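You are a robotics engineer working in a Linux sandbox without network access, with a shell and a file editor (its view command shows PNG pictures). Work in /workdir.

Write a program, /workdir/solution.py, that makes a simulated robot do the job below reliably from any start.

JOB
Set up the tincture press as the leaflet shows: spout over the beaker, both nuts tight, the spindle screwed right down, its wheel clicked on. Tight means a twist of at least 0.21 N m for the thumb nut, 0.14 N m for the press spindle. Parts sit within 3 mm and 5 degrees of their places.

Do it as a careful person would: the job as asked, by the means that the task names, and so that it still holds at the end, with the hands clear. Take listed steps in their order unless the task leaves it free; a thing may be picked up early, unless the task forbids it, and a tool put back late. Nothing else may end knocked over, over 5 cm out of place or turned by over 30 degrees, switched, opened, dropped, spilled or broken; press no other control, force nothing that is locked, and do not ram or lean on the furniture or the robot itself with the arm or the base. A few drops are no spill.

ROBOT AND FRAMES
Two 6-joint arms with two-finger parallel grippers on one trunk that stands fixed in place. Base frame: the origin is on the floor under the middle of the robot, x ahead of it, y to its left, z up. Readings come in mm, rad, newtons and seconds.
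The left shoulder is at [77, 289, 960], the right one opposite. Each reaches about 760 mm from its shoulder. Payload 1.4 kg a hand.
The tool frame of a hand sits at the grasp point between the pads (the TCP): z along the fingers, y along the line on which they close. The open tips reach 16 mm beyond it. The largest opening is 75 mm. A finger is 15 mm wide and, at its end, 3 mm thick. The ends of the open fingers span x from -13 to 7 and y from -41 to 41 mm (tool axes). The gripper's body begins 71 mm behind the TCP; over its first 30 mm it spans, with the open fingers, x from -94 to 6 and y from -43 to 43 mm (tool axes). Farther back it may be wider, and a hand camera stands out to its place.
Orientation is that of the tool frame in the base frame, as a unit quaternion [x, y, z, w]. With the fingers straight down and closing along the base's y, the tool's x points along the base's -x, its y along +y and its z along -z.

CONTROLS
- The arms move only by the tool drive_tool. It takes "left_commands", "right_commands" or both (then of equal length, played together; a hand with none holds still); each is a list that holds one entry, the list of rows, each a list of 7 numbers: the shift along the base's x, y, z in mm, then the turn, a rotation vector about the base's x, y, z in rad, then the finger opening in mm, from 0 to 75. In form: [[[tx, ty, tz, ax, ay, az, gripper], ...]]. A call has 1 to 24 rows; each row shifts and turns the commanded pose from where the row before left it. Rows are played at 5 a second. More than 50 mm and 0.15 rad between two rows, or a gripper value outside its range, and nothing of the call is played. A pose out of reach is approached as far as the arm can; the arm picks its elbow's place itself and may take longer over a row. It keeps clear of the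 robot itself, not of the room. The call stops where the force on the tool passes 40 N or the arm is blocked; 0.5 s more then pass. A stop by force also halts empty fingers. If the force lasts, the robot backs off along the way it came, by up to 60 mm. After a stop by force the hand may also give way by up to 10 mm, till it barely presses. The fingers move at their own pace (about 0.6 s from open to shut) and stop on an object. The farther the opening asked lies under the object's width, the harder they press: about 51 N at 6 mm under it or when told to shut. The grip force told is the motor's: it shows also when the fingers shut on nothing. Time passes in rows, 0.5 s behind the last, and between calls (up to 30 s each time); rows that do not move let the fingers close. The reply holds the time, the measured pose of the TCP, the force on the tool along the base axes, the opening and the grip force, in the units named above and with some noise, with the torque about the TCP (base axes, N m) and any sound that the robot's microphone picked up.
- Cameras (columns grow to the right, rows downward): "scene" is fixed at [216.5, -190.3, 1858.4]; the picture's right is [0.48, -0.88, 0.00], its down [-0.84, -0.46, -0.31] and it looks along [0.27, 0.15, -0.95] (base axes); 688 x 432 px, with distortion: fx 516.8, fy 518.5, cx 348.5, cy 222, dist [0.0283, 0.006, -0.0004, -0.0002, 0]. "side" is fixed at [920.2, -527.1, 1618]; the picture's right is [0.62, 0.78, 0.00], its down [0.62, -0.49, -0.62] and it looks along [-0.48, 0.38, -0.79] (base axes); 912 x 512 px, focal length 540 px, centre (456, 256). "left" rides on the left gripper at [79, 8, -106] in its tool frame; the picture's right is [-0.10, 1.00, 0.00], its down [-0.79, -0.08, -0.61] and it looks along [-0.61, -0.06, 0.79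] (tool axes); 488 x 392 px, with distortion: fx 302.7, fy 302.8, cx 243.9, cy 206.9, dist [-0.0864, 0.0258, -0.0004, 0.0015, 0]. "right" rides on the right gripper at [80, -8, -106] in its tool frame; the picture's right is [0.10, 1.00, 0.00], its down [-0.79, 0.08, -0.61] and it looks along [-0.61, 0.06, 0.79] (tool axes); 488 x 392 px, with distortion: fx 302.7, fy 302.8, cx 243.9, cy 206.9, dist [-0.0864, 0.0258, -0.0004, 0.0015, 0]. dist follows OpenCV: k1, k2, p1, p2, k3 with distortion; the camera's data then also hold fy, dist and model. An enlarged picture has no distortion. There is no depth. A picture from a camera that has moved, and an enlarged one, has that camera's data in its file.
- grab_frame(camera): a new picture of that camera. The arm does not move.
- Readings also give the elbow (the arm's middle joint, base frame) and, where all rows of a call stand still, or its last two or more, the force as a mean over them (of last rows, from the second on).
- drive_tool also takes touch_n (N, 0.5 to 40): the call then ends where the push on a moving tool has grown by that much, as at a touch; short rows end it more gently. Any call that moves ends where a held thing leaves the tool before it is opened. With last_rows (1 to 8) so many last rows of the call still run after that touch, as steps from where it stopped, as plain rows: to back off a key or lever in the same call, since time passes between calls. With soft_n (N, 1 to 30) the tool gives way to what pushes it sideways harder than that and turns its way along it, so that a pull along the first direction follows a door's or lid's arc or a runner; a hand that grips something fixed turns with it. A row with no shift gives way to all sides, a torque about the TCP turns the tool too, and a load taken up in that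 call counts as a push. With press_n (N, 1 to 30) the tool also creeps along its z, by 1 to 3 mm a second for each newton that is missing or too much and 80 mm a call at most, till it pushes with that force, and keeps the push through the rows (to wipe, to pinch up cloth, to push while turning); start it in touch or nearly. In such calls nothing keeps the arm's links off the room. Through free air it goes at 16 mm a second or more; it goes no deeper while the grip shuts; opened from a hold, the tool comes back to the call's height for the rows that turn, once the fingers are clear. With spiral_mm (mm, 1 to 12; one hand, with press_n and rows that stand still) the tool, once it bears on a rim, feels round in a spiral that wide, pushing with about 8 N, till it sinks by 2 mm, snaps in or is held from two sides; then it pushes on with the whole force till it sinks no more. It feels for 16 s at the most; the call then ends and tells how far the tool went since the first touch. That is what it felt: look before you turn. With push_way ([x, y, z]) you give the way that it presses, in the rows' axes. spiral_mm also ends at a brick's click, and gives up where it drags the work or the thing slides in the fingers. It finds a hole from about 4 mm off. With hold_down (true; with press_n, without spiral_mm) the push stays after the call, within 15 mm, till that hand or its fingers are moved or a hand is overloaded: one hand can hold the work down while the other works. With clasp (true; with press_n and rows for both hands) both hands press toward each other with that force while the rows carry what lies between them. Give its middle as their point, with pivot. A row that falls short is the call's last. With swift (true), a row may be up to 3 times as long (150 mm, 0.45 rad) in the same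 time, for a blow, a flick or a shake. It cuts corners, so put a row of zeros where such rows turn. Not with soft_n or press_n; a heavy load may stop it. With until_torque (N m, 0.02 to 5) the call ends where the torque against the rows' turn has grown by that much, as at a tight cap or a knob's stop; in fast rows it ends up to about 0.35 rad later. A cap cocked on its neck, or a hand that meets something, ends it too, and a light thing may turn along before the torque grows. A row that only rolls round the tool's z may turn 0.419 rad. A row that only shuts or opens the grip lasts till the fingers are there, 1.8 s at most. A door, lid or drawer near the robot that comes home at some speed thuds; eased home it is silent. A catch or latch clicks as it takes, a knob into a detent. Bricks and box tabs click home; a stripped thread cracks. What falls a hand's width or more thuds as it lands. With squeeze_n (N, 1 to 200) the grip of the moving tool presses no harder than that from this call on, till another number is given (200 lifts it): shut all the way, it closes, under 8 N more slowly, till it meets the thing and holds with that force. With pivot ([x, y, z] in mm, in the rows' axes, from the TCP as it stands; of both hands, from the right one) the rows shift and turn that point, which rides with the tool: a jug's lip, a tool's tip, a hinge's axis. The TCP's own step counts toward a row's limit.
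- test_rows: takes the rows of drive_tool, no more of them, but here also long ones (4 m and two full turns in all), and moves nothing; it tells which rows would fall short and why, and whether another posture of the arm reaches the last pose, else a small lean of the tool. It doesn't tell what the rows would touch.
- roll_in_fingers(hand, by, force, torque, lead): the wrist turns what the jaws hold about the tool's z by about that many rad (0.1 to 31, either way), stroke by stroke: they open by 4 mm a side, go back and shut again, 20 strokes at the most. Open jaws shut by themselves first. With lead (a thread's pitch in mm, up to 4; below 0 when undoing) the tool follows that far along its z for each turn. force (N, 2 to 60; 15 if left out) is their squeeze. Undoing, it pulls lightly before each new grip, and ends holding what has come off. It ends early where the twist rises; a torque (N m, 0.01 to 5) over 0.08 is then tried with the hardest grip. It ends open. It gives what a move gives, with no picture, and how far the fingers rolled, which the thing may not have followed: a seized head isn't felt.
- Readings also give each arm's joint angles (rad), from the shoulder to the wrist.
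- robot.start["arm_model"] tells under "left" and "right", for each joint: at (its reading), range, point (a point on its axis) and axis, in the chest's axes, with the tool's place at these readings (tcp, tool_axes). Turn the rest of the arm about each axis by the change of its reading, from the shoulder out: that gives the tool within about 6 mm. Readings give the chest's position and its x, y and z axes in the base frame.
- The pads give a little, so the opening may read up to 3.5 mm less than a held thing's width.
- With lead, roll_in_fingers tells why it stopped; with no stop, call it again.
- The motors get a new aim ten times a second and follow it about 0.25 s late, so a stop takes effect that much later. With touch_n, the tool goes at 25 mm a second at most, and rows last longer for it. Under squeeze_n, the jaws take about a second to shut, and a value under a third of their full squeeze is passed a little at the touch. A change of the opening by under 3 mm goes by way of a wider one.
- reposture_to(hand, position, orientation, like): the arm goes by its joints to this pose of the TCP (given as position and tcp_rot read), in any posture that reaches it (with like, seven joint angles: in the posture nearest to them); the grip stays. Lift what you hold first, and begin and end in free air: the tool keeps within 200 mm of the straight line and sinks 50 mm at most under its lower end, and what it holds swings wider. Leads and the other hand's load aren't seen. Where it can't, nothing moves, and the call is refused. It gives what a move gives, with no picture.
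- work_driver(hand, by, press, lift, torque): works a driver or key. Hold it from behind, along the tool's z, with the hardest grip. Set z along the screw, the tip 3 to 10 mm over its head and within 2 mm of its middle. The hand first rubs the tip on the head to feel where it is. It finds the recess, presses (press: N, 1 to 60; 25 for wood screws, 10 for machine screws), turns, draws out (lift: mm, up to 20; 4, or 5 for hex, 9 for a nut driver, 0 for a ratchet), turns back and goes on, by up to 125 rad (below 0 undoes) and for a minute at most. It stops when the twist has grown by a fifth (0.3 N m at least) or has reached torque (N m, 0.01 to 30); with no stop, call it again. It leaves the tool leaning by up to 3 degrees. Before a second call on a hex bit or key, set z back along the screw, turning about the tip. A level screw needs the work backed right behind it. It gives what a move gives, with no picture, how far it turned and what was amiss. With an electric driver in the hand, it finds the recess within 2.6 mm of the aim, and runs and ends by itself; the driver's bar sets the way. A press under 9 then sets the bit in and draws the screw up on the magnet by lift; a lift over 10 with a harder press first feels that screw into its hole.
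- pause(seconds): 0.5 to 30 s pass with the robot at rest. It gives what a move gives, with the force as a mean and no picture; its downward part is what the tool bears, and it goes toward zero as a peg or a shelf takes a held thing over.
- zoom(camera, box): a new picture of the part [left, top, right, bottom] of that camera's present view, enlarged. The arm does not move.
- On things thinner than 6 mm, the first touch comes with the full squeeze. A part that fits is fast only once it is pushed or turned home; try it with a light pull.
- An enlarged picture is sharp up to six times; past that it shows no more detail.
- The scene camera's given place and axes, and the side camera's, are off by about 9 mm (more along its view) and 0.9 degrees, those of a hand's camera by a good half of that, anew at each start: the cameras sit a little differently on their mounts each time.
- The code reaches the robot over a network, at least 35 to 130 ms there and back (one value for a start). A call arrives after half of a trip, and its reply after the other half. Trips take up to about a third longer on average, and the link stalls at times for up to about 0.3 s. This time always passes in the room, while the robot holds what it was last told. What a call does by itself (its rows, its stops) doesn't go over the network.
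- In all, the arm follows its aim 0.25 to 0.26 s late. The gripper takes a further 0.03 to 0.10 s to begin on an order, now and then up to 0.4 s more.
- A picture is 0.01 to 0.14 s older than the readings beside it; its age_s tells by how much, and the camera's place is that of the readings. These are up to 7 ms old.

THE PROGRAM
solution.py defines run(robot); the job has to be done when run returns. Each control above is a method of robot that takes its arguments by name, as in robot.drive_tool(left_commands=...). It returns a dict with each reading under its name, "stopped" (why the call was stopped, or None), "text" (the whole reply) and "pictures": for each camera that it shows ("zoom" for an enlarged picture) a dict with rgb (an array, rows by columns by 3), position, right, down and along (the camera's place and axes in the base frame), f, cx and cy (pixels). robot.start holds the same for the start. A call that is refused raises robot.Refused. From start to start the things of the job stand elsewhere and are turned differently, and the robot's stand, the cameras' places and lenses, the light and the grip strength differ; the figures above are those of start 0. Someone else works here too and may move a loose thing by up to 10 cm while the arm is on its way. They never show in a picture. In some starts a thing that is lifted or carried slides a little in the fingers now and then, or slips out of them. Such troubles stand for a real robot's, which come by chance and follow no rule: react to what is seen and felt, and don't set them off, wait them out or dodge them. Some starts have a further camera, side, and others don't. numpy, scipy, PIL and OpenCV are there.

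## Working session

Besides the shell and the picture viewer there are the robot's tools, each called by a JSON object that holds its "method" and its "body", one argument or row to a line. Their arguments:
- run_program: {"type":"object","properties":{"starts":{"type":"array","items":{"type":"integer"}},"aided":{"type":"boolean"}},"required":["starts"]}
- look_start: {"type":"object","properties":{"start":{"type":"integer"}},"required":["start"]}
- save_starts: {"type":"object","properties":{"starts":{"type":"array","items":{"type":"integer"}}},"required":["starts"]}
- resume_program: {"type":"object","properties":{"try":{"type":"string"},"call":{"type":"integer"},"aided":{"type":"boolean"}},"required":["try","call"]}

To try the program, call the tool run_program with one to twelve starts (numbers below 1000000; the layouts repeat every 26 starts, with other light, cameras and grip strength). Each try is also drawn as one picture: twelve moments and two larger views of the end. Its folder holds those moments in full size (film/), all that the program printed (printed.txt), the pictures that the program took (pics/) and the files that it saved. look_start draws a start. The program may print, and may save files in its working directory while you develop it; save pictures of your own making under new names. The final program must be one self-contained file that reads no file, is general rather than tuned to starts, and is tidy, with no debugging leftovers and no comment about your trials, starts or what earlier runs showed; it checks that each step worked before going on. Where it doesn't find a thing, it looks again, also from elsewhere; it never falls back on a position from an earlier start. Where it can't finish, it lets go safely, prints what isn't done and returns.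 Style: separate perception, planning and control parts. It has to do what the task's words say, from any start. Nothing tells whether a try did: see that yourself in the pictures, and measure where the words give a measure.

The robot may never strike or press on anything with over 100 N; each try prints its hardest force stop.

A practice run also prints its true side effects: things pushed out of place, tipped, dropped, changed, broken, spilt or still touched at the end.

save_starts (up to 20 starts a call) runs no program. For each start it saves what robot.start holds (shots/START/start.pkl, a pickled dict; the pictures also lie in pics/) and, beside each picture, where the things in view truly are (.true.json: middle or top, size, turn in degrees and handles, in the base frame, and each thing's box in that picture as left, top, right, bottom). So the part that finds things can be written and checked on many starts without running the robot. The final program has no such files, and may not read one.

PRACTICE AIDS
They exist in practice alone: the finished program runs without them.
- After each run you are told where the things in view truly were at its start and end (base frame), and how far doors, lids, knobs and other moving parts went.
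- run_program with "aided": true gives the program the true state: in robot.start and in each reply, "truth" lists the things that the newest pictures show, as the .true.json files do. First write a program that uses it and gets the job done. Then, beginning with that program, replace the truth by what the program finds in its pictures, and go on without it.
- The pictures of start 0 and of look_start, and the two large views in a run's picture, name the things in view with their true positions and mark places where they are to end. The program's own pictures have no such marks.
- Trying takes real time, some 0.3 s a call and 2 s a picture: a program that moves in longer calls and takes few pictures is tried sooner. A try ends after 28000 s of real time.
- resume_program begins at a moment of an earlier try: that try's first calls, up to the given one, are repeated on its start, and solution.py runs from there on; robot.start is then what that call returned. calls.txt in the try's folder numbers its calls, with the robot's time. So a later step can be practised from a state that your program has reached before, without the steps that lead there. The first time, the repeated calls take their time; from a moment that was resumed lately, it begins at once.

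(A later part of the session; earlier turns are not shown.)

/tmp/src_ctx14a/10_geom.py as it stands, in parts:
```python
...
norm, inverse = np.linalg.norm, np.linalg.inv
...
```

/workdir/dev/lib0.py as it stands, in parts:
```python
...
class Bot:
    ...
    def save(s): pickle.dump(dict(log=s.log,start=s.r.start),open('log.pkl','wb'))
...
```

```bash
cd /workdir && ls runs/043_start149 && ls runs/043_start149/film | head -20 && tail -5 runs/043_start149/calls.txt | cut -c1-400 && cat > dev/judge.py <<'E'
import re,sys,numpy as np
txt=sys.stdin.read()
for line in txt.splitlines():
    if not line.strip(): continue
    name,rest=line.split(':',1)
    items=re.findall(r'([a-z ]+) middle \[([^\]]*)\], turned (\S+) degrees',rest)
    items=[(n.strip(),np.array(eval('['+p+']')),float(t)) for n,p,t in items]
    b=items[0]; a=np.radians(b[2]); R=np.array([[np.cos(a),-np.sin(a)],[np.sin(a),np.cos(a)]])
    goal={'beaker':(0,-39.3,775),'strainer':(0,-39.3,793),'pan':(0,19.2,822),'basket':(0,31.3,848),'pouch':(0,31.3,842),'ram':(0,31.3,881),'sleeve':(66.2,31.3,873),'bar':(0,31.3,912),'nut':(66.2,31.3,926),'spindle':(0,31.3,932),'wheel':(0,31.3,967)}
    out=[]
    for n,p,t in items[1:]:
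        k=n.split()[-1]; l=R.T@(p[:2]-b[1][:2]); g=goal[k]
        if k in('sleeve','nut'): l[0]=abs(l[0])
        s='%s %.1f'%(k,np.linalg.norm(np.r_[l,p[2]]-g))
        if k=='pan': s+='/%d°'%((t-b[2]+180)%360-180)
        out.append(s)
    print(name,' '.join(out))
E
python3 dev/judge.py <<'E'
158: press base middle [382.0, -84.0, 834.0], turned -65.0 degrees; porcelain beaker middle [347.0, -101.0, 775.0], turned 77.0 degrees; little strainer middle [347.0, -101.0, 793.0], turned 129.0 degrees; drip pan middle [400.0, -77.0, 822.0], turned -64.0 degrees; punched basket middle [410.0, -72.0, 848.0], turned 128.0 degrees; herb pouch middle [410.0, -71.0, 842.0], turned 169.0 degrees; wooden ram middle [411.0, -73.0, 881.0], turned 103.0 degrees; spacer sleeve middle [438.0, -132.0, 873.0], turned 164.0 degrees; spacer sleeve middle [384.0, -11.0, 873.0], turned -75.0 degrees; cross bar middle [411.0, -71.0, 912.0], turned -66.0 degrees; thumb nut middle [438.0, -131.0, 926.0], turned 170.0 degrees; thumb nut middle [383.0, -12.0, 926.0], turned -173.0 degrees; press spindle middle [411.0, -71.0, 932.0], turned 135.0 degrees; hand wheel middle [411.0, -71.0, 967.0], turned -91.0 degrees
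145: press base middle [389.0, -52.0, 834.0], turned 17.0 degrees; porcelain beaker middle [401.0, -89.0, 775.0], turned -45.0 degrees; little strainer middle [401.0, -91.0, 793.0], turned 159.0 degrees; drip pan middle [382.0, -34.0, 822.0], turned 18.0 degrees; punched basket middle [379.0, -23.0, 848.0], turned -124.0 degrees; herb pouch middle [379.0, -22.0, 842.0], turned -108.0 degrees; wooden ram middle [379.0, -23.0, 881.0], turned 62.0 degrees; spacer sleeve middle [442.0, -3.0, 873.0], turned -69.0 degrees; spacer sleeve middle [316.0, -42.0, 873.0], turned 133.0 degrees; cross bar middle [379.0, -22.0, 912.0], turned -163.0 degrees; thumb nut middle [442.0, -3.0, 926.0], turned 109.0 degrees; thumb nut middle [317.0, -43.0, 926.0], turned -123.0 degrees; press spindle middle [379.0, -22.0, 932.0], turned 49.0 degrees; hand wheel middle [379.0, -22.0, 967.0], turned 146.0 degrees
146: press base middle [354.0, 47.0, 834.0], turned -70.0 degrees; porcelain beaker middle [318.0, 33.0, 775.0], turned 29.0 degrees; little strainer middle [318.0, 33.0, 793.0], turned 119.0 degrees; drip pan middle [373.0, 53.0, 822.0], turned -69.0 degrees; punched basket middle [383.0, 56.0, 848.0], turned -13.0 degrees; herb pouch middle [384.0, 56.0, 842.0], turned -163.0 degrees; wooden ram middle [384.0, 56.0, 881.0], turned -115.0 degrees; spacer sleeve middle [406.0, -5.0, 873.0], turned 136.0 degrees; spacer sleeve middle [360.0, 120.0, 873.0], turned -103.0 degrees; cross bar middle [383.0, 58.0, 912.0], turned -70.0 degrees; thumb nut middle [406.0, -4.0, 926.0], turned 54.0 degrees; thumb nut middle [360.0, 119.0, 926.0], turned 56.0 degrees; press spindle middle [383.0, 58.0, 932.0], turned 168.0 degrees; hand wheel middle [383.0, 58.0, 967.0], turned -148.0 degrees
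147: press base middle [353.0, 46.0, 834.0], turned -93.0 degrees; porcelain beaker middle [314.0, 48.0, 775.0], turned 85.0 degrees; little strainer middle [314.0, 48.0, 793.0], turned 165.0 degrees; drip pan middle [371.0, 45.0, 822.0], turned -94.0 degrees; punched basket middle [382.0, 44.0, 848.0], turned 1.0 degrees; herb pouch middle [384.0, 45.0, 842.0], turned 67.0 degrees; wooden ram middle [383.0, 43.0, 881.0], turned -179.0 degrees; spacer sleeve middle [380.0, -22.0, 873.0], turned -134.0 degrees; spacer sleeve middle [388.0, 111.0, 873.0], turned -17.0 degrees; cross bar middle [384.0, 45.0, 912.0], turned 86.0 degrees; thumb nut middle [380.0, -21.0, 926.0], turned -18.0 degrees; thumb nut middle [388.0, 110.0, 926.0], turned -155.0 degrees; hand wheel middle [384.0, 45.0, 967.0], turned -92.0 degrees
148: press base middle [393.0, 101.0, 834.0], turned -9.0 degrees; porcelain beaker middle [387.0, 63.0, 775.0], turned -97.0 degrees; little strainer middle [386.0, 63.0, 793.0], turned 19.0 degrees; drip pan middle [396.0, 121.0, 822.0], turned -10.0 degrees; punched basket middle [397.0, 132.0, 848.0], turned -137.0 degrees; herb pouch middle [397.0, 132.0, 842.0], turned -62.0 degrees; wooden ram middle [398.0, 132.0, 881.0], turned -152.0 degrees; spacer sleeve middle [333.0, 143.0, 873.0], turned -102.0 degrees; spacer sleeve middle [463.0, 121.0, 873.0], turned -118.0 degrees; cross bar middle [398.0, 132.0, 912.0], turned 170.0 degrees; thumb nut middle [463.0, 121.0, 926.0], turned -91.0 degrees; thumb nut middle [333.0, 143.0, 926.0], turned -26.0 degrees; press spindle middle [398.0, 132.0, 932.0], turned 105.0 degrees; hand wheel middle [398.0, 132.0, 967.0], turned -112.0 degrees
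149: press base middle [365.0, 91.0, 834.0], turned -98.0 degrees; porcelain beaker middle [326.0, 97.0, 775.0], turned 124.0 degrees; little strainer middle [326.0, 96.0, 793.0], turned 135.0 degrees; drip pan middle [383.0, 87.0, 822.0], turned -98.0 degrees; punched basket middle [395.0, 86.0, 848.0], turned -21.0 degrees; herb pouch middle [397.0, 88.0, 842.0], turned 68.0 degrees; wooden ram middle [396.0, 86.0, 881.0], turned -179.0 degrees; spacer sleeve middle [405.0, 151.0, 873.0], turned 44.0 degrees; spacer sleeve middle [387.0, 21.0, 873.0], turned 112.0 degrees; cross bar middle [396.0, 86.0, 912.0], turned -98.0 degrees; thumb nut middle [386.0, 21.0, 926.0], turned -98.0 degrees; thumb nut middle [405.0, 152.0, 926.0], turned 44.0 degrees; press spindle middle [396.0, 86.0, 932.0], turned 63.0 degrees; hand wheel middle [396.0, 86.0, 967.0], turned -73.0 degrees
E
```

```text
calls.txt
film
film.png
pics
printed.txt
solution.py
00_0s.png
01_69s.png
02_123s.png
03_178s.png
04_279s.png
05_390s.png
06_600s.png
07_828s.png
08_1022s.png
09_1198s.png
10_1479s.png
11_1666s.png
998 1657.4 s pause
999 1657.4 s zoom
1000 1657.5 s zoom
1001 1661.9 s drive_tool
1002 1665.8 s drive_tool
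158 beaker 0.7 strainer 0.7 pan 1.3/1° basket 1.3 pouch 0.4 ram 2.3 sleeve 1.3 sleeve 1.6 bar 0.7 nut 0.4 nut 1.4 spindle 0.7 wheel 0.7
145 beaker 0.8 strainer 1.5 pan 1.4/1° basket 1.3 pouch 0.9 ram 1.3 sleeve 1.2 sleeve 0.8 bar 0.9 nut 1.2 nut 1.6 spindle 0.9 wheel 0.9
146 beaker 1.1 strainer 1.1 pan 1.1/1° basket 1.8 pouch 1.8 ram 1.8 sleeve 0.5 sleeve 0.8 bar 0.5 nut 0.5 nut 1.2 spindle 0.5 wheel 0.5
147 beaker 0.3 strainer 0.3 pan 1.2/-1° basket 2.3 pouch 0.7 ram 1.9 sleeve 0.8 sleeve 0.6 bar 0.7 nut 1.1 nut 0.5 wheel 0.7
148 beaker 0.8 strainer 1.2 pan 1.0/-1° basket 0.9 pouch 0.9 ram 0.1 sleeve 0.9 sleeve 0.6 bar 0.1 nut 0.6 nut 0.9 spindle 0.1 wheel 0.1
149 beaker 0.5 strainer 0.5 pan 1.7/0° basket 1.2 pouch 1.7 ram 0.6 sleeve 1.2 sleeve 0.2 bar 0.6 nut 0.8 nut 0.3 spindle 0.6 wheel 0.6
```

View /workdir/runs/043_start147/film.png

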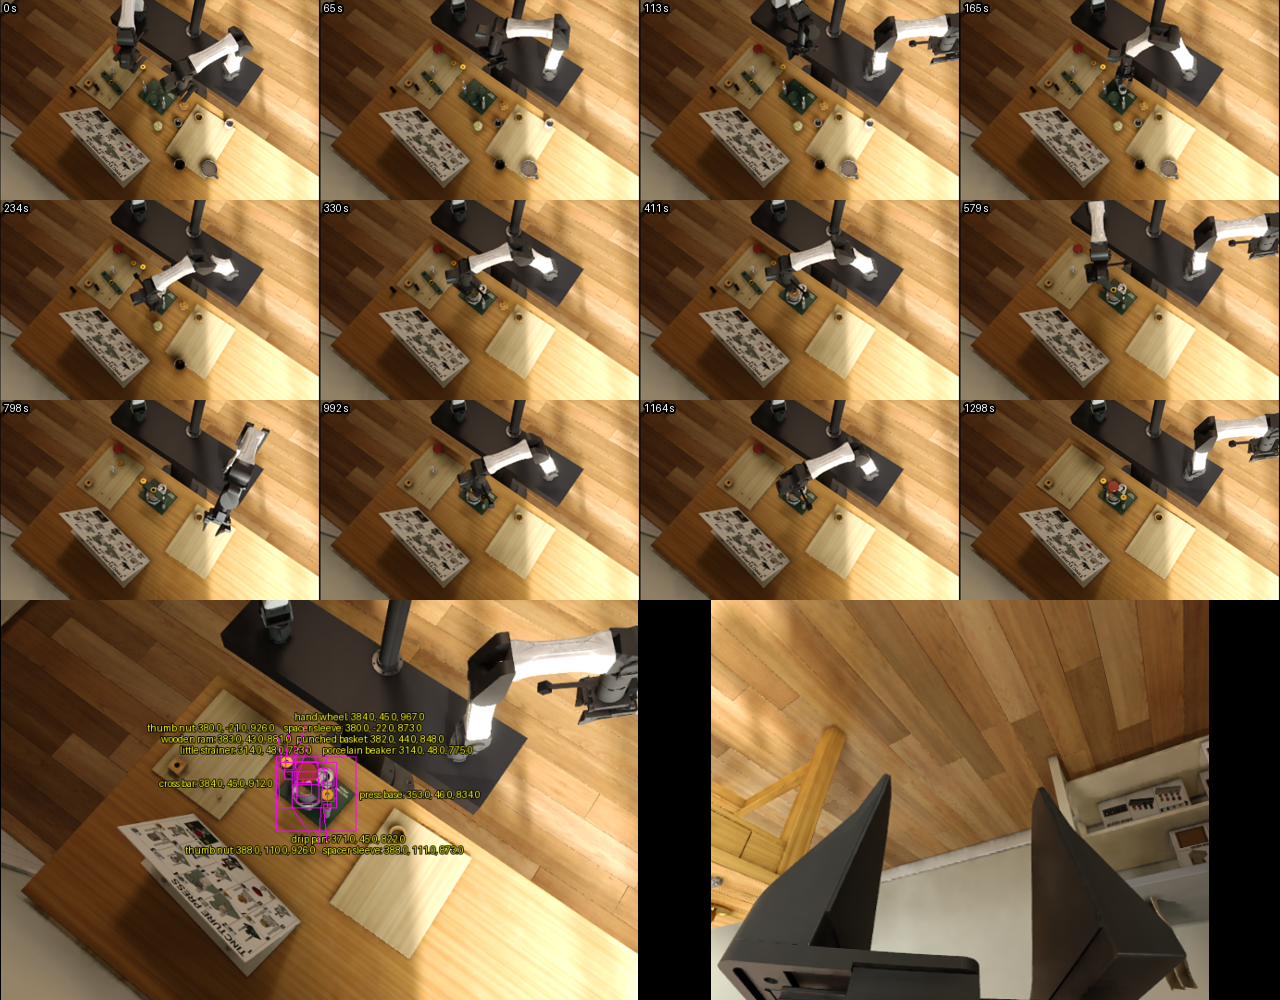

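```bash
cd /workdir && python3 - <<'E'
import glob
from PIL import Image
ims=[]
for s in (158,145,146,147,148,149):
    fs=sorted(glob.glob(f'runs/043_start{s}/pics/*.png')+glob.glob(f'runs/043_start{s}/pics/*.jpg'), key=lambda f:int(f.split('/')[-1].split('_')[0]))
    print(s,len(fs),fs[-3:])
    z=[f for f in fs if 'zoom' in f]
    ims.append(Image.open(z[-1]).convert('RGB').resize((488,392)))
m=Image.new('RGB',(488*3,392*2))
for i,im in enumerate(ims): m.paste(im,(488*(i%3),392*(i//3)))
m.save('/tmp/m.png')
E
```

```text
158 292 ['runs/043_start158/pics/1027_zoom.png', 'runs/043_start158/pics/1037_zoom.png', 'runs/043_start158/pics/1038_zoom.png']
145 239 ['runs/043_start145/pics/909_zoom.png', 'runs/043_start145/pics/920_zoom.png', 'runs/043_start145/pics/921_zoom.png']
146 251 ['runs/043_start146/pics/942_zoom.png', 'runs/043_start146/pics/953_zoom.png', 'runs/043_start146/pics/954_zoom.png']
147 249 ['runs/043_start147/pics/891_zoom.png', 'runs/043_start147/pics/902_zoom.png', 'runs/043_start147/pics/903_zoom.png']
148 297 ['runs/043_start148/pics/1036_zoom.png', 'runs/043_start148/pics/1060_zoom.png', 'runs/043_start148/pics/1061_zoom.png']
149 295 ['runs/043_start149/pics/1042_zoom.png', 'runs/043_start149/pics/1060_zoom.png', 'runs/043_start149/pics/1061_zoom.png']
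```

View /tmp/m.png

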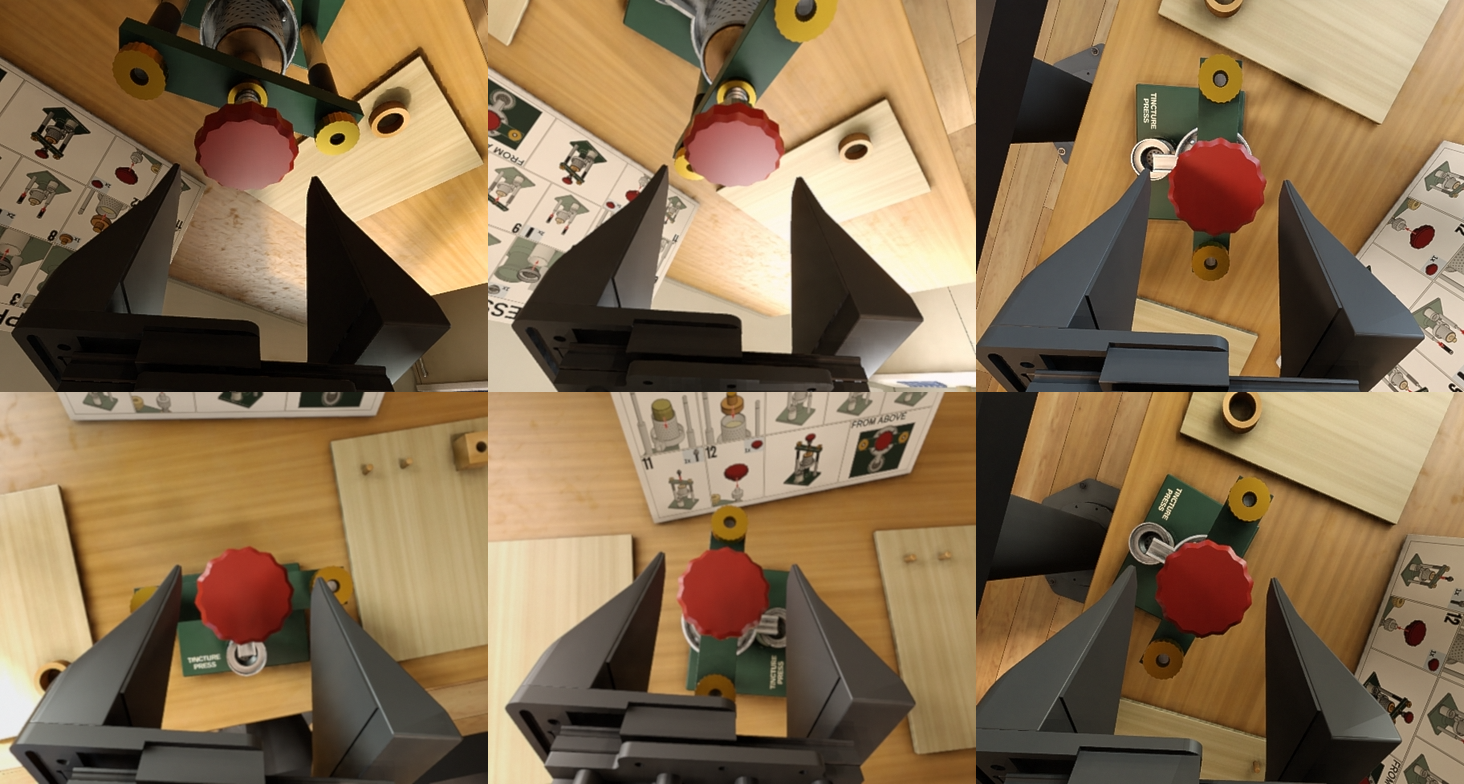

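```bash
cd /workdir && cmp solution.py /tmp/solution_043.py
```

```text
(no output)
```

{"method": "run_program", "body": {
  "starts": [150,151,152,153,154,155]
}}

```text
start 150: the program ran to its end; ended at 1294 s after 826 calls; force stops 0; side effects: none; picture: runs/044_start150/film.png
truly, at the start (base frame, mm): press base middle [360.0, -129.0, 834.0], turned 99.0 degrees; porcelain beaker middle [489.0, 120.0, 769.0], turned 168.0 degrees; little strainer middle [313.0, 179.0, 759.0], turned -124.0 degrees; drip pan middle [626.0, 321.0, 759.0], turned 17.0 degrees; punched basket middle [535.0, -75.0, 768.0], turned 20.0 degrees; herb pouch middle [456.0, 397.0, 762.0], turned -83.0 degrees; wooden ram middle [357.0, 25.0, 757.0], turned 74.0 degrees; spacer sleeve middle [362.0, -550.0, 749.0], turned 177.0 degrees; spacer sleeve middle [459.0, -481.0, 777.0], turned -66.0 degrees; cross bar middle [529.0, -290.0, 758.0], turned -81.0 degrees; thumb nut middle [280.0, -300.0, 748.0], turned -79.0 degrees; thumb nut middle [455.0, -369.0, 756.0], turned 132.0 degrees; press spindle middle [471.0, -433.0, 781.0], turned -76.0 degrees; hand wheel middle [318.0, -437.0, 760.0], turned -19.0 degrees; basket parts board middle [465.0, 215.0, 752.0], turned -90.0 degrees; screw parts board middle [477.0, -399.0, 756.0], turned -92.0 degrees
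truly, at the end (base frame, mm): press base middle [360.0, -128.0, 834.0], turned 99.0 degrees; porcelain beaker middle [399.0, -122.0, 775.0], turned -172.0 degrees; little strainer middle [399.0, -124.0, 793.0], turned -157.0 degrees; drip pan middle [341.0, -131.0, 822.0], turned 100.0 degrees; punched basket middle [329.0, -133.0, 848.0], turned 116.0 degrees; herb pouch middle [330.0, -133.0, 842.0], turned 165.0 degrees; wooden ram middle [329.0, -133.0, 881.0], turned 69.0 degrees; spacer sleeve middle [339.0, -198.0, 873.0], turned -164.0 degrees; spacer sleeve middle [319.0, -68.0, 873.0], turned -31.0 degrees; cross bar middle [329.0, -133.0, 912.0], turned 99.0 degrees; thumb nut middle [319.0, -68.0, 926.0], turned 39.0 degrees; thumb nut middle [340.0, -199.0, 926.0], turned -163.0 degrees; press spindle middle [329.0, -133.0, 932.0], turned 65.0 degrees; hand wheel middle [329.0, -133.0, 967.0], turned -107.0 degrees
Trying again: the pan does not sit right.
Trying again: the pan does not sit right.
Trying again: the basket has slipped out of the fingers.
The press is set up.

start 151: the program ran to its end; ended at 1363 s after 818 calls; force stops 0; side effects: none; picture: runs/044_start151/film.png
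truly, at the start (base frame, mm): press base middle [489.0, -38.0, 834.0], turned 15.0 degrees; porcelain beaker middle [469.0, 357.0, 769.0], turned 68.0 degrees; little strainer middle [574.0, 298.0, 759.0], turned 80.0 degrees; drip pan middle [561.0, 483.0, 759.0], turned 105.0 degrees; punched basket middle [427.0, 151.0, 768.0], turned 131.0 degrees; herb pouch middle [555.0, 151.0, 762.0], turned -2.0 degrees; wooden ram middle [332.0, 73.0, 757.0], turned 174.0 degrees; spacer sleeve middle [379.0, -240.0, 777.0], turned 138.0 degrees; spacer sleeve middle [510.0, -305.0, 777.0], turned 28.0 degrees; cross bar middle [413.0, -437.0, 750.0], turned -179.0 degrees; thumb nut middle [330.0, -69.0, 748.0], turned -153.0 degrees; thumb nut middle [335.0, -273.0, 756.0], turned 83.0 degrees; press spindle middle [574.0, -441.0, 773.0], turned -91.0 degrees; hand wheel middle [344.0, -357.0, 760.0], turned 89.0 degrees; screw parts board middle [465.0, -295.0, 756.0], turned -90.0 degrees; basket parts board middle [454.0, 361.0, 752.0], turned -79.0 degrees
truly, at the end (base frame, mm): press base middle [375.0, -111.0, 834.0], turned 2.0 degrees; porcelain beaker middle [376.0, -151.0, 775.0], turned -36.0 degrees; little strainer middle [377.0, -150.0, 793.0], turned 1.0 degrees; drip pan middle [373.0, -91.0, 822.0], turned 2.0 degrees; punched basket middle [373.0, -79.0, 848.0], turned 135.0 degrees; herb pouch middle [374.0, -80.0, 842.0], turned -31.0 degrees; wooden ram middle [374.0, -78.0, 881.0], turned 158.0 degrees; spacer sleeve middle [439.0, -78.0, 873.0], turned 156.0 degrees; spacer sleeve middle [307.0, -82.0, 873.0], turned 31.0 degrees; cross bar middle [373.0, -79.0, 912.0], turned -178.0 degrees; thumb nut middle [440.0, -78.0, 926.0],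 turned 165.0 degrees; thumb nut middle [308.0, -82.0, 926.0], turned -157.0 degrees; press spindle middle [373.0, -79.0, 932.0], turned 50.0 degrees; hand wheel middle [373.0, -79.0, 967.0], turned -24.0 degrees
Trying again: the strainer has slipped out of the fingers.
The press is set up.

start 152: the program ran to its end; ended at 1293 s after 819 calls; force stops 0; side effects: none; picture: runs/044_start152/film.png
truly, at the start (base frame, mm): press base middle [462.0, -4.0, 834.0], turned 18.0 degrees; porcelain beaker middle [444.0, 168.0, 769.0], turned -35.0 degrees; little strainer middle [561.0, 196.0, 759.0], turned 173.0 degrees; drip pan middle [545.0, 330.0, 759.0], turned 165.0 degrees; punched basket middle [238.0, 172.0, 772.0], turned 101.0 degrees; herb pouch middle [354.0, 394.0, 770.0], turned 142.0 degrees; wooden ram middle [232.0, 303.0, 761.0], turned -180.0 degrees; spacer sleeve middle [430.0, -235.0, 777.0], turned -132.0 degrees; spacer sleeve middle [267.0, -329.0, 777.0], turned 80.0 degrees; cross bar middle [482.0, -419.0, 758.0], turned -92.0 degrees; thumb nut middle [382.0, -261.0, 756.0], turned -96.0 degrees; thumb nut middle [345.0, -322.0, 756.0], turned -90.0 degrees; press spindle middle [620.0, -340.0, 773.0], turned 166.0 degrees; hand wheel middle [327.0, -484.0, 756.0], turned 176.0 degrees; basket parts board middle [416.0, 283.0, 752.0], turned -87.0 degrees; screw parts board middle [415.0, -345.0, 756.0], turned -90.0 degrees
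truly, at the end (base frame, mm): press base middle [385.0, -78.0, 834.0], turned -36.0 degrees; porcelain beaker middle [362.0, -109.0, 775.0], turned -101.0 degrees; little strainer middle [362.0, -110.0, 793.0], turned 151.0 degrees; drip pan middle [397.0, -63.0, 822.0], turned -35.0 degrees; punched basket middle [403.0, -53.0, 848.0], turned 170.0 degrees; herb pouch middle [403.0, -53.0, 842.0], turned -164.0 degrees; wooden ram middle [403.0, -54.0, 881.0], turned 22.0 degrees; spacer sleeve middle [456.0, -92.0, 873.0], turned -123.0 degrees; spacer sleeve middle [350.0, -13.0, 873.0], turned 15.0 degrees; cross bar middle [404.0, -53.0, 912.0], turned -36.0 degrees; thumb nut middle [456.0, -92.0, 926.0], turned -21.0 degrees; thumb nut middle [350.0, -14.0, 926.0], turned 45.0 degrees; press spindle middle [404.0, -53.0, 932.0], turned -112.0 degrees; hand wheel middle [404.0, -53.0, 967.0], turned -36.0 degrees
The press is set up.

start 153: the program ran to its end; ended at 1390 s after 895 calls; force stops 0; side effects: none; picture: runs/044_start153/film.png
truly, at the start (base frame, mm): press base middle [421.0, 22.0, 834.0], turned 112.0 degrees; porcelain beaker middle [236.0, 286.0, 761.0], turned -134.0 degrees; little strainer middle [612.0, 366.0, 751.0], turned 17.0 degrees; drip pan middle [457.0, 438.0, 759.0], turned 56.0 degrees; punched basket middle [325.0, 447.0, 776.0], turned -105.0 degrees; herb pouch middle [503.0, 212.0, 770.0], turned -34.0 degrees; wooden ram middle [406.0, 323.0, 765.0], turned -173.0 degrees; spacer sleeve middle [496.0, -142.0, 769.0], turned -120.0 degrees; spacer sleeve middle [620.0, -327.0, 749.0], turned 92.0 degrees; cross bar middle [245.0, -118.0, 755.0], turned 97.0 degrees; thumb nut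 middle [321.0, -137.0, 748.0], turned -30.0 degrees; thumb nut middle [271.0, -271.0, 756.0], turned -115.0 degrees; press spindle middle [454.0, -309.0, 781.0], turned -60.0 degrees; hand wheel middle [304.0, -390.0, 760.0], turned -11.0 degrees; screw parts board middle [427.0, -302.0, 756.0], turned -88.0 degrees; basket parts board middle [425.0, 329.0, 752.0], turned -92.0 degrees
truly, at the end (base frame, mm): press base middle [421.0, 22.0, 834.0], turned 112.0 degrees; porcelain beaker middle [456.0, 37.0, 775.0], turned -67.0 degrees; little strainer middle [457.0, 36.0, 793.0], turned -51.0 degrees; drip pan middle [403.0, 14.0, 822.0], turned 112.0 degrees; punched basket middle [392.0, 10.0, 848.0], turned 157.0 degrees; herb pouch middle [392.0, 10.0, 842.0], turned -162.0 degrees; wooden ram middle [391.0, 10.0, 881.0], turned 75.0 degrees; spacer sleeve middle [367.0, 72.0, 873.0], turned -105.0 degrees; spacer sleeve middle [416.0, -50.0, 873.0], turned 120.0 degrees; cross bar middle [391.0, 11.0, 912.0], turned 112.0 degrees; thumb nut middle [367.0, 72.0, 926.0], turned -33.0 degrees; thumb nut middle [417.0, -50.0, 926.0], turned -96.0 degrees; press spindle middle [391.0, 11.0, 932.0], turned 46.0 degrees; hand wheel middle [391.0, 11.0, 967.0], turned -42.0 degrees
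Trying again: the strainer has slipped out of the fingers.
The press is set up.

start 154: the program ran to its end; ended at 1500 s after 927 calls; force stops 0; side effects: none; picture: runs/044_start154/film.png
truly, at the start (base frame, mm): press base middle [516.0, -37.0, 834.0], turned -97.0 degrees; porcelain beaker middle [324.0, 29.0, 761.0], turned 1.0 degrees; little strainer middle [332.0, 167.0, 760.0], turned 126.0 degrees; drip pan middle [540.0, 223.0, 759.0], turned 153.0 degrees; punched basket middle [408.0, 405.0, 773.0], turned 56.0 degrees; herb pouch middle [709.0, 268.0, 762.0], turned -73.0 degrees; wooden ram middle [612.0, 104.0, 757.0], turned -99.0 degrees; spacer sleeve middle [358.0, -438.0, 777.0], turned 71.0 degrees; spacer sleeve middle [464.0, -284.0, 777.0], turned -81.0 degrees; cross bar middle [507.0, -486.0, 755.0], turned 175.0 degrees; thumb nut middle [349.0, -87.0, 748.0], turned -159.0 degrees; thumb nut middle [376.0, -342.0, 756.0], turned -135.0 degrees; press spindle middle [672.0, -370.0, 773.0], turned 156.0 degrees; hand wheel middle [475.0, -393.0, 760.0], turned -5.0 degrees; screw parts board middle [465.0, -345.0, 756.0], turned -90.0 degrees; basket parts board middle [465.0, 265.0, 752.0], turned -90.0 degrees
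truly, at the end (base frame, mm): press base middle [400.0, -110.0, 834.0], turned -161.0 degrees; porcelain beaker middle [389.0, -73.0, 775.0], turned 5.0 degrees; little strainer middle [388.0, -73.0, 793.0], turned 147.0 degrees; drip pan middle [407.0, -128.0, 822.0], turned -161.0 degrees; punched basket middle [411.0, -141.0, 848.0], turned -44.0 degrees; herb pouch middle [412.0, -140.0, 842.0], turned -156.0 degrees; wooden ram middle [411.0, -140.0, 881.0], turned -130.0 degrees; spacer sleeve middle [473.0, -118.0, 873.0], turned 120.0 degrees; spacer sleeve middle [348.0, -160.0, 873.0], turned 162.0 degrees; cross bar middle [411.0, -139.0, 912.0], turned -161.0 degrees; thumb nut middle [348.0, -160.0, 926.0], turned -124.0 degrees; thumb nut middle [473.0, -118.0, 926.0], turned -54.0 degrees; press spindle middle [411.0, -139.0, 932.0], turned -81.0 degrees; hand wheel middle [411.0, -139.0, 967.0], turned 44.0 degrees
Trying again: the beaker is not where it was.
The press is set up.

start 155: the program ran to its end; ended at 1244 s after 757 calls; force stops 0; side effects: none; picture: runs/044_start155/film.png
truly, at the start (base frame, mm): press base middle [441.0, -115.0, 834.0], turned 48.0 degrees; porcelain beaker middle [298.0, 71.0, 761.0], turned -90.0 degrees; little strainer middle [338.0, 351.0, 759.0], turned -38.0 degrees; drip pan middle [305.0, 235.0, 759.0], turned -147.0 degrees; punched basket middle [393.0, 106.0, 774.0], turned -54.0 degrees; herb pouch middle [501.0, 42.0, 762.0], turned 90.0 degrees; wooden ram middle [483.0, 357.0, 765.0], turned 15.0 degrees; spacer sleeve middle [341.0, -505.0, 777.0], turned -175.0 degrees; spacer sleeve middle [692.0, -400.0, 769.0], turned -159.0 degrees; cross bar middle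 [536.0, -457.0, 758.0], turned 121.0 degrees; thumb nut middle [278.0, -294.0, 752.0], turned -60.0 degrees; thumb nut middle [339.0, -377.0, 756.0], turned 11.0 degrees; press spindle middle [435.0, -434.0, 781.0], turned 73.0 degrees; hand wheel middle [400.0, -513.0, 760.0], turned 104.0 degrees; basket parts board middle [458.0, 245.0, 752.0], turned -87.0 degrees; screw parts board middle [457.0, -396.0, 756.0], turned -80.0 degrees
truly, at the end (base frame, mm): press base middle [405.0, -147.0, 834.0], turned 58.0 degrees; porcelain beaker middle [438.0, -167.0, 775.0], turned -152.0 degrees; little strainer middle [438.0, -167.0, 793.0], turned -100.0 degrees; drip pan middle [388.0, -136.0, 822.0], turned 59.0 degrees; punched basket middle [378.0, -131.0, 848.0], turned -114.0 degrees; herb pouch middle [379.0, -131.0, 842.0], turned 73.0 degrees; wooden ram middle [379.0, -131.0, 881.0], turned -47.0 degrees; spacer sleeve middle [344.0, -186.0, 873.0], turned -25.0 degrees; spacer sleeve middle [414.0, -74.0, 873.0], turned -131.0 degrees; cross bar middle [379.0, -131.0, 912.0], turned -123.0 degrees; thumb nut middle [414.0, -75.0, 926.0], turned -64.0 degrees; thumb nut middle [344.0, -186.0, 926.0], turned 125.0 degrees; press spindle middle [379.0, -131.0, 932.0], turned -145.0 degrees; hand wheel middle [379.0, -131.0, 967.0], turned 160.0 degrees
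The press is set up.
```

```bash
cd /workdir && python3 dev/judge.py <<'E'
150: press base middle [360.0, -128.0, 834.0], turned 99.0 degrees; porcelain beaker middle [399.0, -122.0, 775.0], turned -172.0 degrees; little strainer middle [399.0, -124.0, 793.0], turned -157.0 degrees; drip pan middle [341.0, -131.0, 822.0], turned 100.0 degrees; punched basket middle [329.0, -133.0, 848.0], turned 116.0 degrees; herb pouch middle [330.0, -133.0, 842.0], turned 165.0 degrees; wooden ram middle [329.0, -133.0, 881.0], turned 69.0 degrees; spacer sleeve middle [339.0, -198.0, 873.0], turned -164.0 degrees; spacer sleeve middle [319.0, -68.0, 873.0], turned -31.0 degrees; cross bar middle [329.0, -133.0, 912.0], turned 99.0 degrees; thumb nut middle [319.0, -68.0, 926.0], turned 39.0 degrees; thumb nut middle [340.0, -199.0, 926.0], turned -163.0 degrees; press spindle middle [329.0, -133.0, 932.0], turned 65.0 degrees; hand wheel middle [329.0, -133.0, 967.0], turned -107.0 degrees
151: press base middle [375.0, -111.0, 834.0], turned 2.0 degrees; porcelain beaker middle [376.0, -151.0, 775.0], turned -36.0 degrees; little strainer middle [377.0, -150.0, 793.0], turned 1.0 degrees; drip pan middle [373.0, -91.0, 822.0], turned 2.0 degrees; punched basket middle [373.0, -79.0, 848.0], turned 135.0 degrees; herb pouch middle [374.0, -80.0, 842.0], turned -31.0 degrees; wooden ram middle [374.0, -78.0, 881.0], turned 158.0 degrees; spacer sleeve middle [439.0, -78.0, 873.0], turned 156.0 degrees; spacer sleeve middle [307.0, -82.0, 873.0], turned 31.0 degrees; cross bar middle [373.0, -79.0, 912.0], turned -178.0 degrees; thumb nut middle [440.0, -78.0, 926.0], turned 165.0 degrees; thumb nut middle [308.0, -82.0, 926.0], turned -157.0 degrees; press spindle middle [373.0, -79.0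, 932.0], turned 50.0 degrees; hand wheel middle [373.0, -79.0, 967.0], turned -24.0 degrees
152: press base middle [385.0, -78.0, 834.0], turned -36.0 degrees; porcelain beaker middle [362.0, -109.0, 775.0], turned -101.0 degrees; little strainer middle [362.0, -110.0, 793.0], turned 151.0 degrees; drip pan middle [397.0, -63.0, 822.0], turned -35.0 degrees; punched basket middle [403.0, -53.0, 848.0], turned 170.0 degrees; herb pouch middle [403.0, -53.0, 842.0], turned -164.0 degrees; wooden ram middle [403.0, -54.0, 881.0], turned 22.0 degrees; spacer sleeve middle [456.0, -92.0, 873.0], turned -123.0 degrees; spacer sleeve middle [350.0, -13.0, 873.0], turned 15.0 degrees; cross bar middle [404.0, -53.0, 912.0], turned -36.0 degrees; thumb nut middle [456.0, -92.0, 926.0], turned -21.0 degrees; thumb nut middle [350.0, -14.0, 926.0], turned 45.0 degrees; press spindle middle [404.0, -53.0, 932.0], turned -112.0 degrees; hand wheel middle [404.0, -53.0, 967.0], turned -36.0 degrees
153: press base middle [421.0, 22.0, 834.0], turned 112.0 degrees; porcelain beaker middle [456.0, 37.0, 775.0], turned -67.0 degrees; little strainer middle [457.0, 36.0, 793.0], turned -51.0 degrees; drip pan middle [403.0, 14.0, 822.0], turned 112.0 degrees; punched basket middle [392.0, 10.0, 848.0], turned 157.0 degrees; herb pouch middle [392.0, 10.0, 842.0], turned -162.0 degrees; wooden ram middle [391.0, 10.0, 881.0], turned 75.0 degrees; spacer sleeve middle [367.0, 72.0, 873.0], turned -105.0 degrees; spacer sleeve middle [416.0, -50.0, 873.0], turned 120.0 degrees; cross bar middle [391.0, 11.0, 912.0], turned 112.0 degrees; thumb nut middle [367.0, 72.0, 926.0], turned -33.0 degrees; thumb nut middle [417.0, -50.0, 926.0], turned -96.0 degrees; press spindle middle [391.0, 11.0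, 932.0], turned 46.0 degrees; hand wheel middle [391.0, 11.0, 967.0], turned -42.0 degrees
154: press base middle [400.0, -110.0, 834.0], turned -161.0 degrees; porcelain beaker middle [389.0, -73.0, 775.0], turned 5.0 degrees; little strainer middle [388.0, -73.0, 793.0], turned 147.0 degrees; drip pan middle [407.0, -128.0, 822.0], turned -161.0 degrees; punched basket middle [411.0, -141.0, 848.0], turned -44.0 degrees; herb pouch middle [412.0, -140.0, 842.0], turned -156.0 degrees; wooden ram middle [411.0, -140.0, 881.0], turned -130.0 degrees; spacer sleeve middle [473.0, -118.0, 873.0], turned 120.0 degrees; spacer sleeve middle [348.0, -160.0, 873.0], turned 162.0 degrees; cross bar middle [411.0, -139.0, 912.0], turned -161.0 degrees; thumb nut middle [348.0, -160.0, 926.0], turned -124.0 degrees; thumb nut middle [473.0, -118.0, 926.0], turned -54.0 degrees; press spindle middle [411.0, -139.0, 932.0], turned -81.0 degrees; hand wheel middle [411.0, -139.0, 967.0], turned 44.0 degrees
155: press base middle [405.0, -147.0, 834.0], turned 58.0 degrees; porcelain beaker middle [438.0, -167.0, 775.0], turned -152.0 degrees; little strainer middle [438.0, -167.0, 793.0], turned -100.0 degrees; drip pan middle [388.0, -136.0, 822.0], turned 59.0 degrees; punched basket middle [378.0, -131.0, 848.0], turned -114.0 degrees; herb pouch middle [379.0, -131.0, 842.0], turned 73.0 degrees; wooden ram middle [379.0, -131.0, 881.0], turned -47.0 degrees; spacer sleeve middle [344.0, -186.0, 873.0], turned -25.0 degrees; spacer sleeve middle [414.0, -74.0, 873.0], turned -131.0 degrees; cross bar middle [379.0, -131.0, 912.0], turned -123.0 degrees; thumb nut middle [414.0, -75.0, 926.0], turned -64.0 degrees; thumb nut middle [344.0, -186.0, 926.0], turned 125.0 degrees;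 press spindle middle [379.0, -131.0, 932.0], turned -145.0 degrees; hand wheel middle [379.0, -131.0, 967.0], turned 160.0 degrees
E
python3 - <<'E'
import glob
from PIL import Image
ims=[]
for s in range(150,156):
    fs=sorted(glob.glob(f'/workdir/runs/044_start{s}/pics/*.png'), key=lambda f:int(f.split('/')[-1].split('_')[0]))
    z=[f for f in fs if 'zoom' in f]
    ims.append(Image.open(z[-1]).convert('RGB').resize((488,392)))
m=Image.new('RGB',(488*3,392*2))
for i,im in enumerate(ims): m.paste(im,(488*(i%3),392*(i//3)))
m.save('/tmp/m.png')
E
```

```text
150 beaker 0.2 strainer 2.2 pan 0.0/1° basket 0.1 pouch 0.9 ram 0.1 sleeve 0.5 sleeve 0.6 bar 0.1 nut 0.6 nut 0.9 spindle 0.1 wheel 0.1
151 beaker 0.8 strainer 0.7 pan 1.6/0° basket 1.2 pouch 0.3 ram 1.7 sleeve 1.2 sleeve 0.7 bar 1.2 nut 0.6 nut 0.3 spindle 1.2 wheel 1.2
152 beaker 0.8 strainer 0.2 pan 0.9/1° basket 0.5 pouch 0.5 ram 1.4 sleeve 1.0 sleeve 0.8 bar 0.7 nut 1.0 nut 0.3 spindle 0.7 wheel 0.7
153 beaker 1.5 strainer 0.8 pan 0.8/0° basket 0.3 pouch 0.3 ram 1.0 sleeve 0.4 sleeve 1.4 bar 1.2 nut 0.4 nut 1.1 spindle 1.2 wheel 1.2
154 beaker 1.8 strainer 0.8 pan 0.8/0° basket 1.6 pouch 1.9 ram 0.9 sleeve 0.2 sleeve 1.2 bar 1.0 nut 1.2 nut 0.2 spindle 1.0 wheel 1.0
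155 beaker 0.9 strainer 0.9 pan 1.1/1° basket 0.7 pouch 0.8 ram 0.8 sleeve 0.8 sleeve 0.5 bar 0.8 nut 0.9 nut 0.8 spindle 0.8 wheel 0.8
```

View /tmp/m.png

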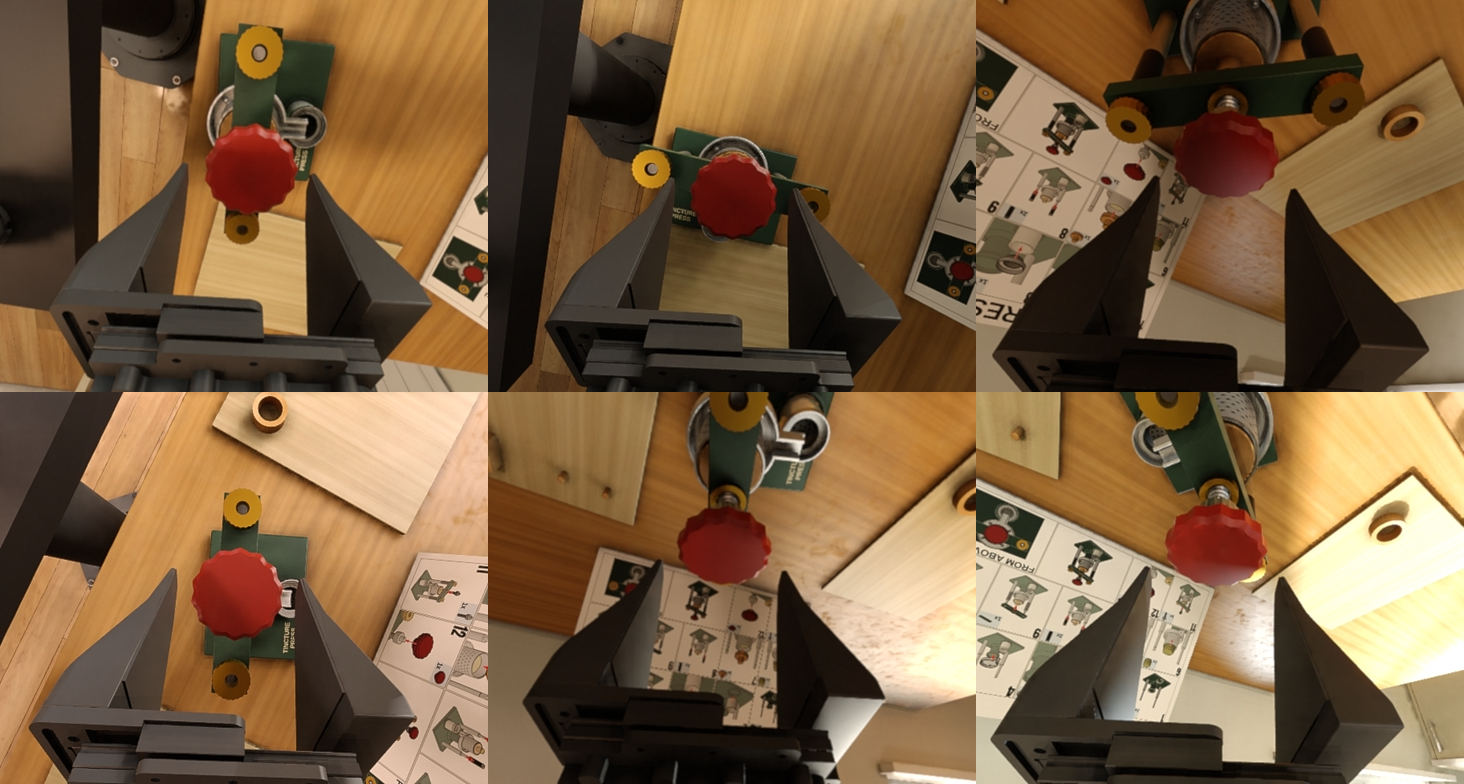

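```bash
cd /workdir && cmp solution.py /tmp/solution_043.py
```

```text
(no output)
```

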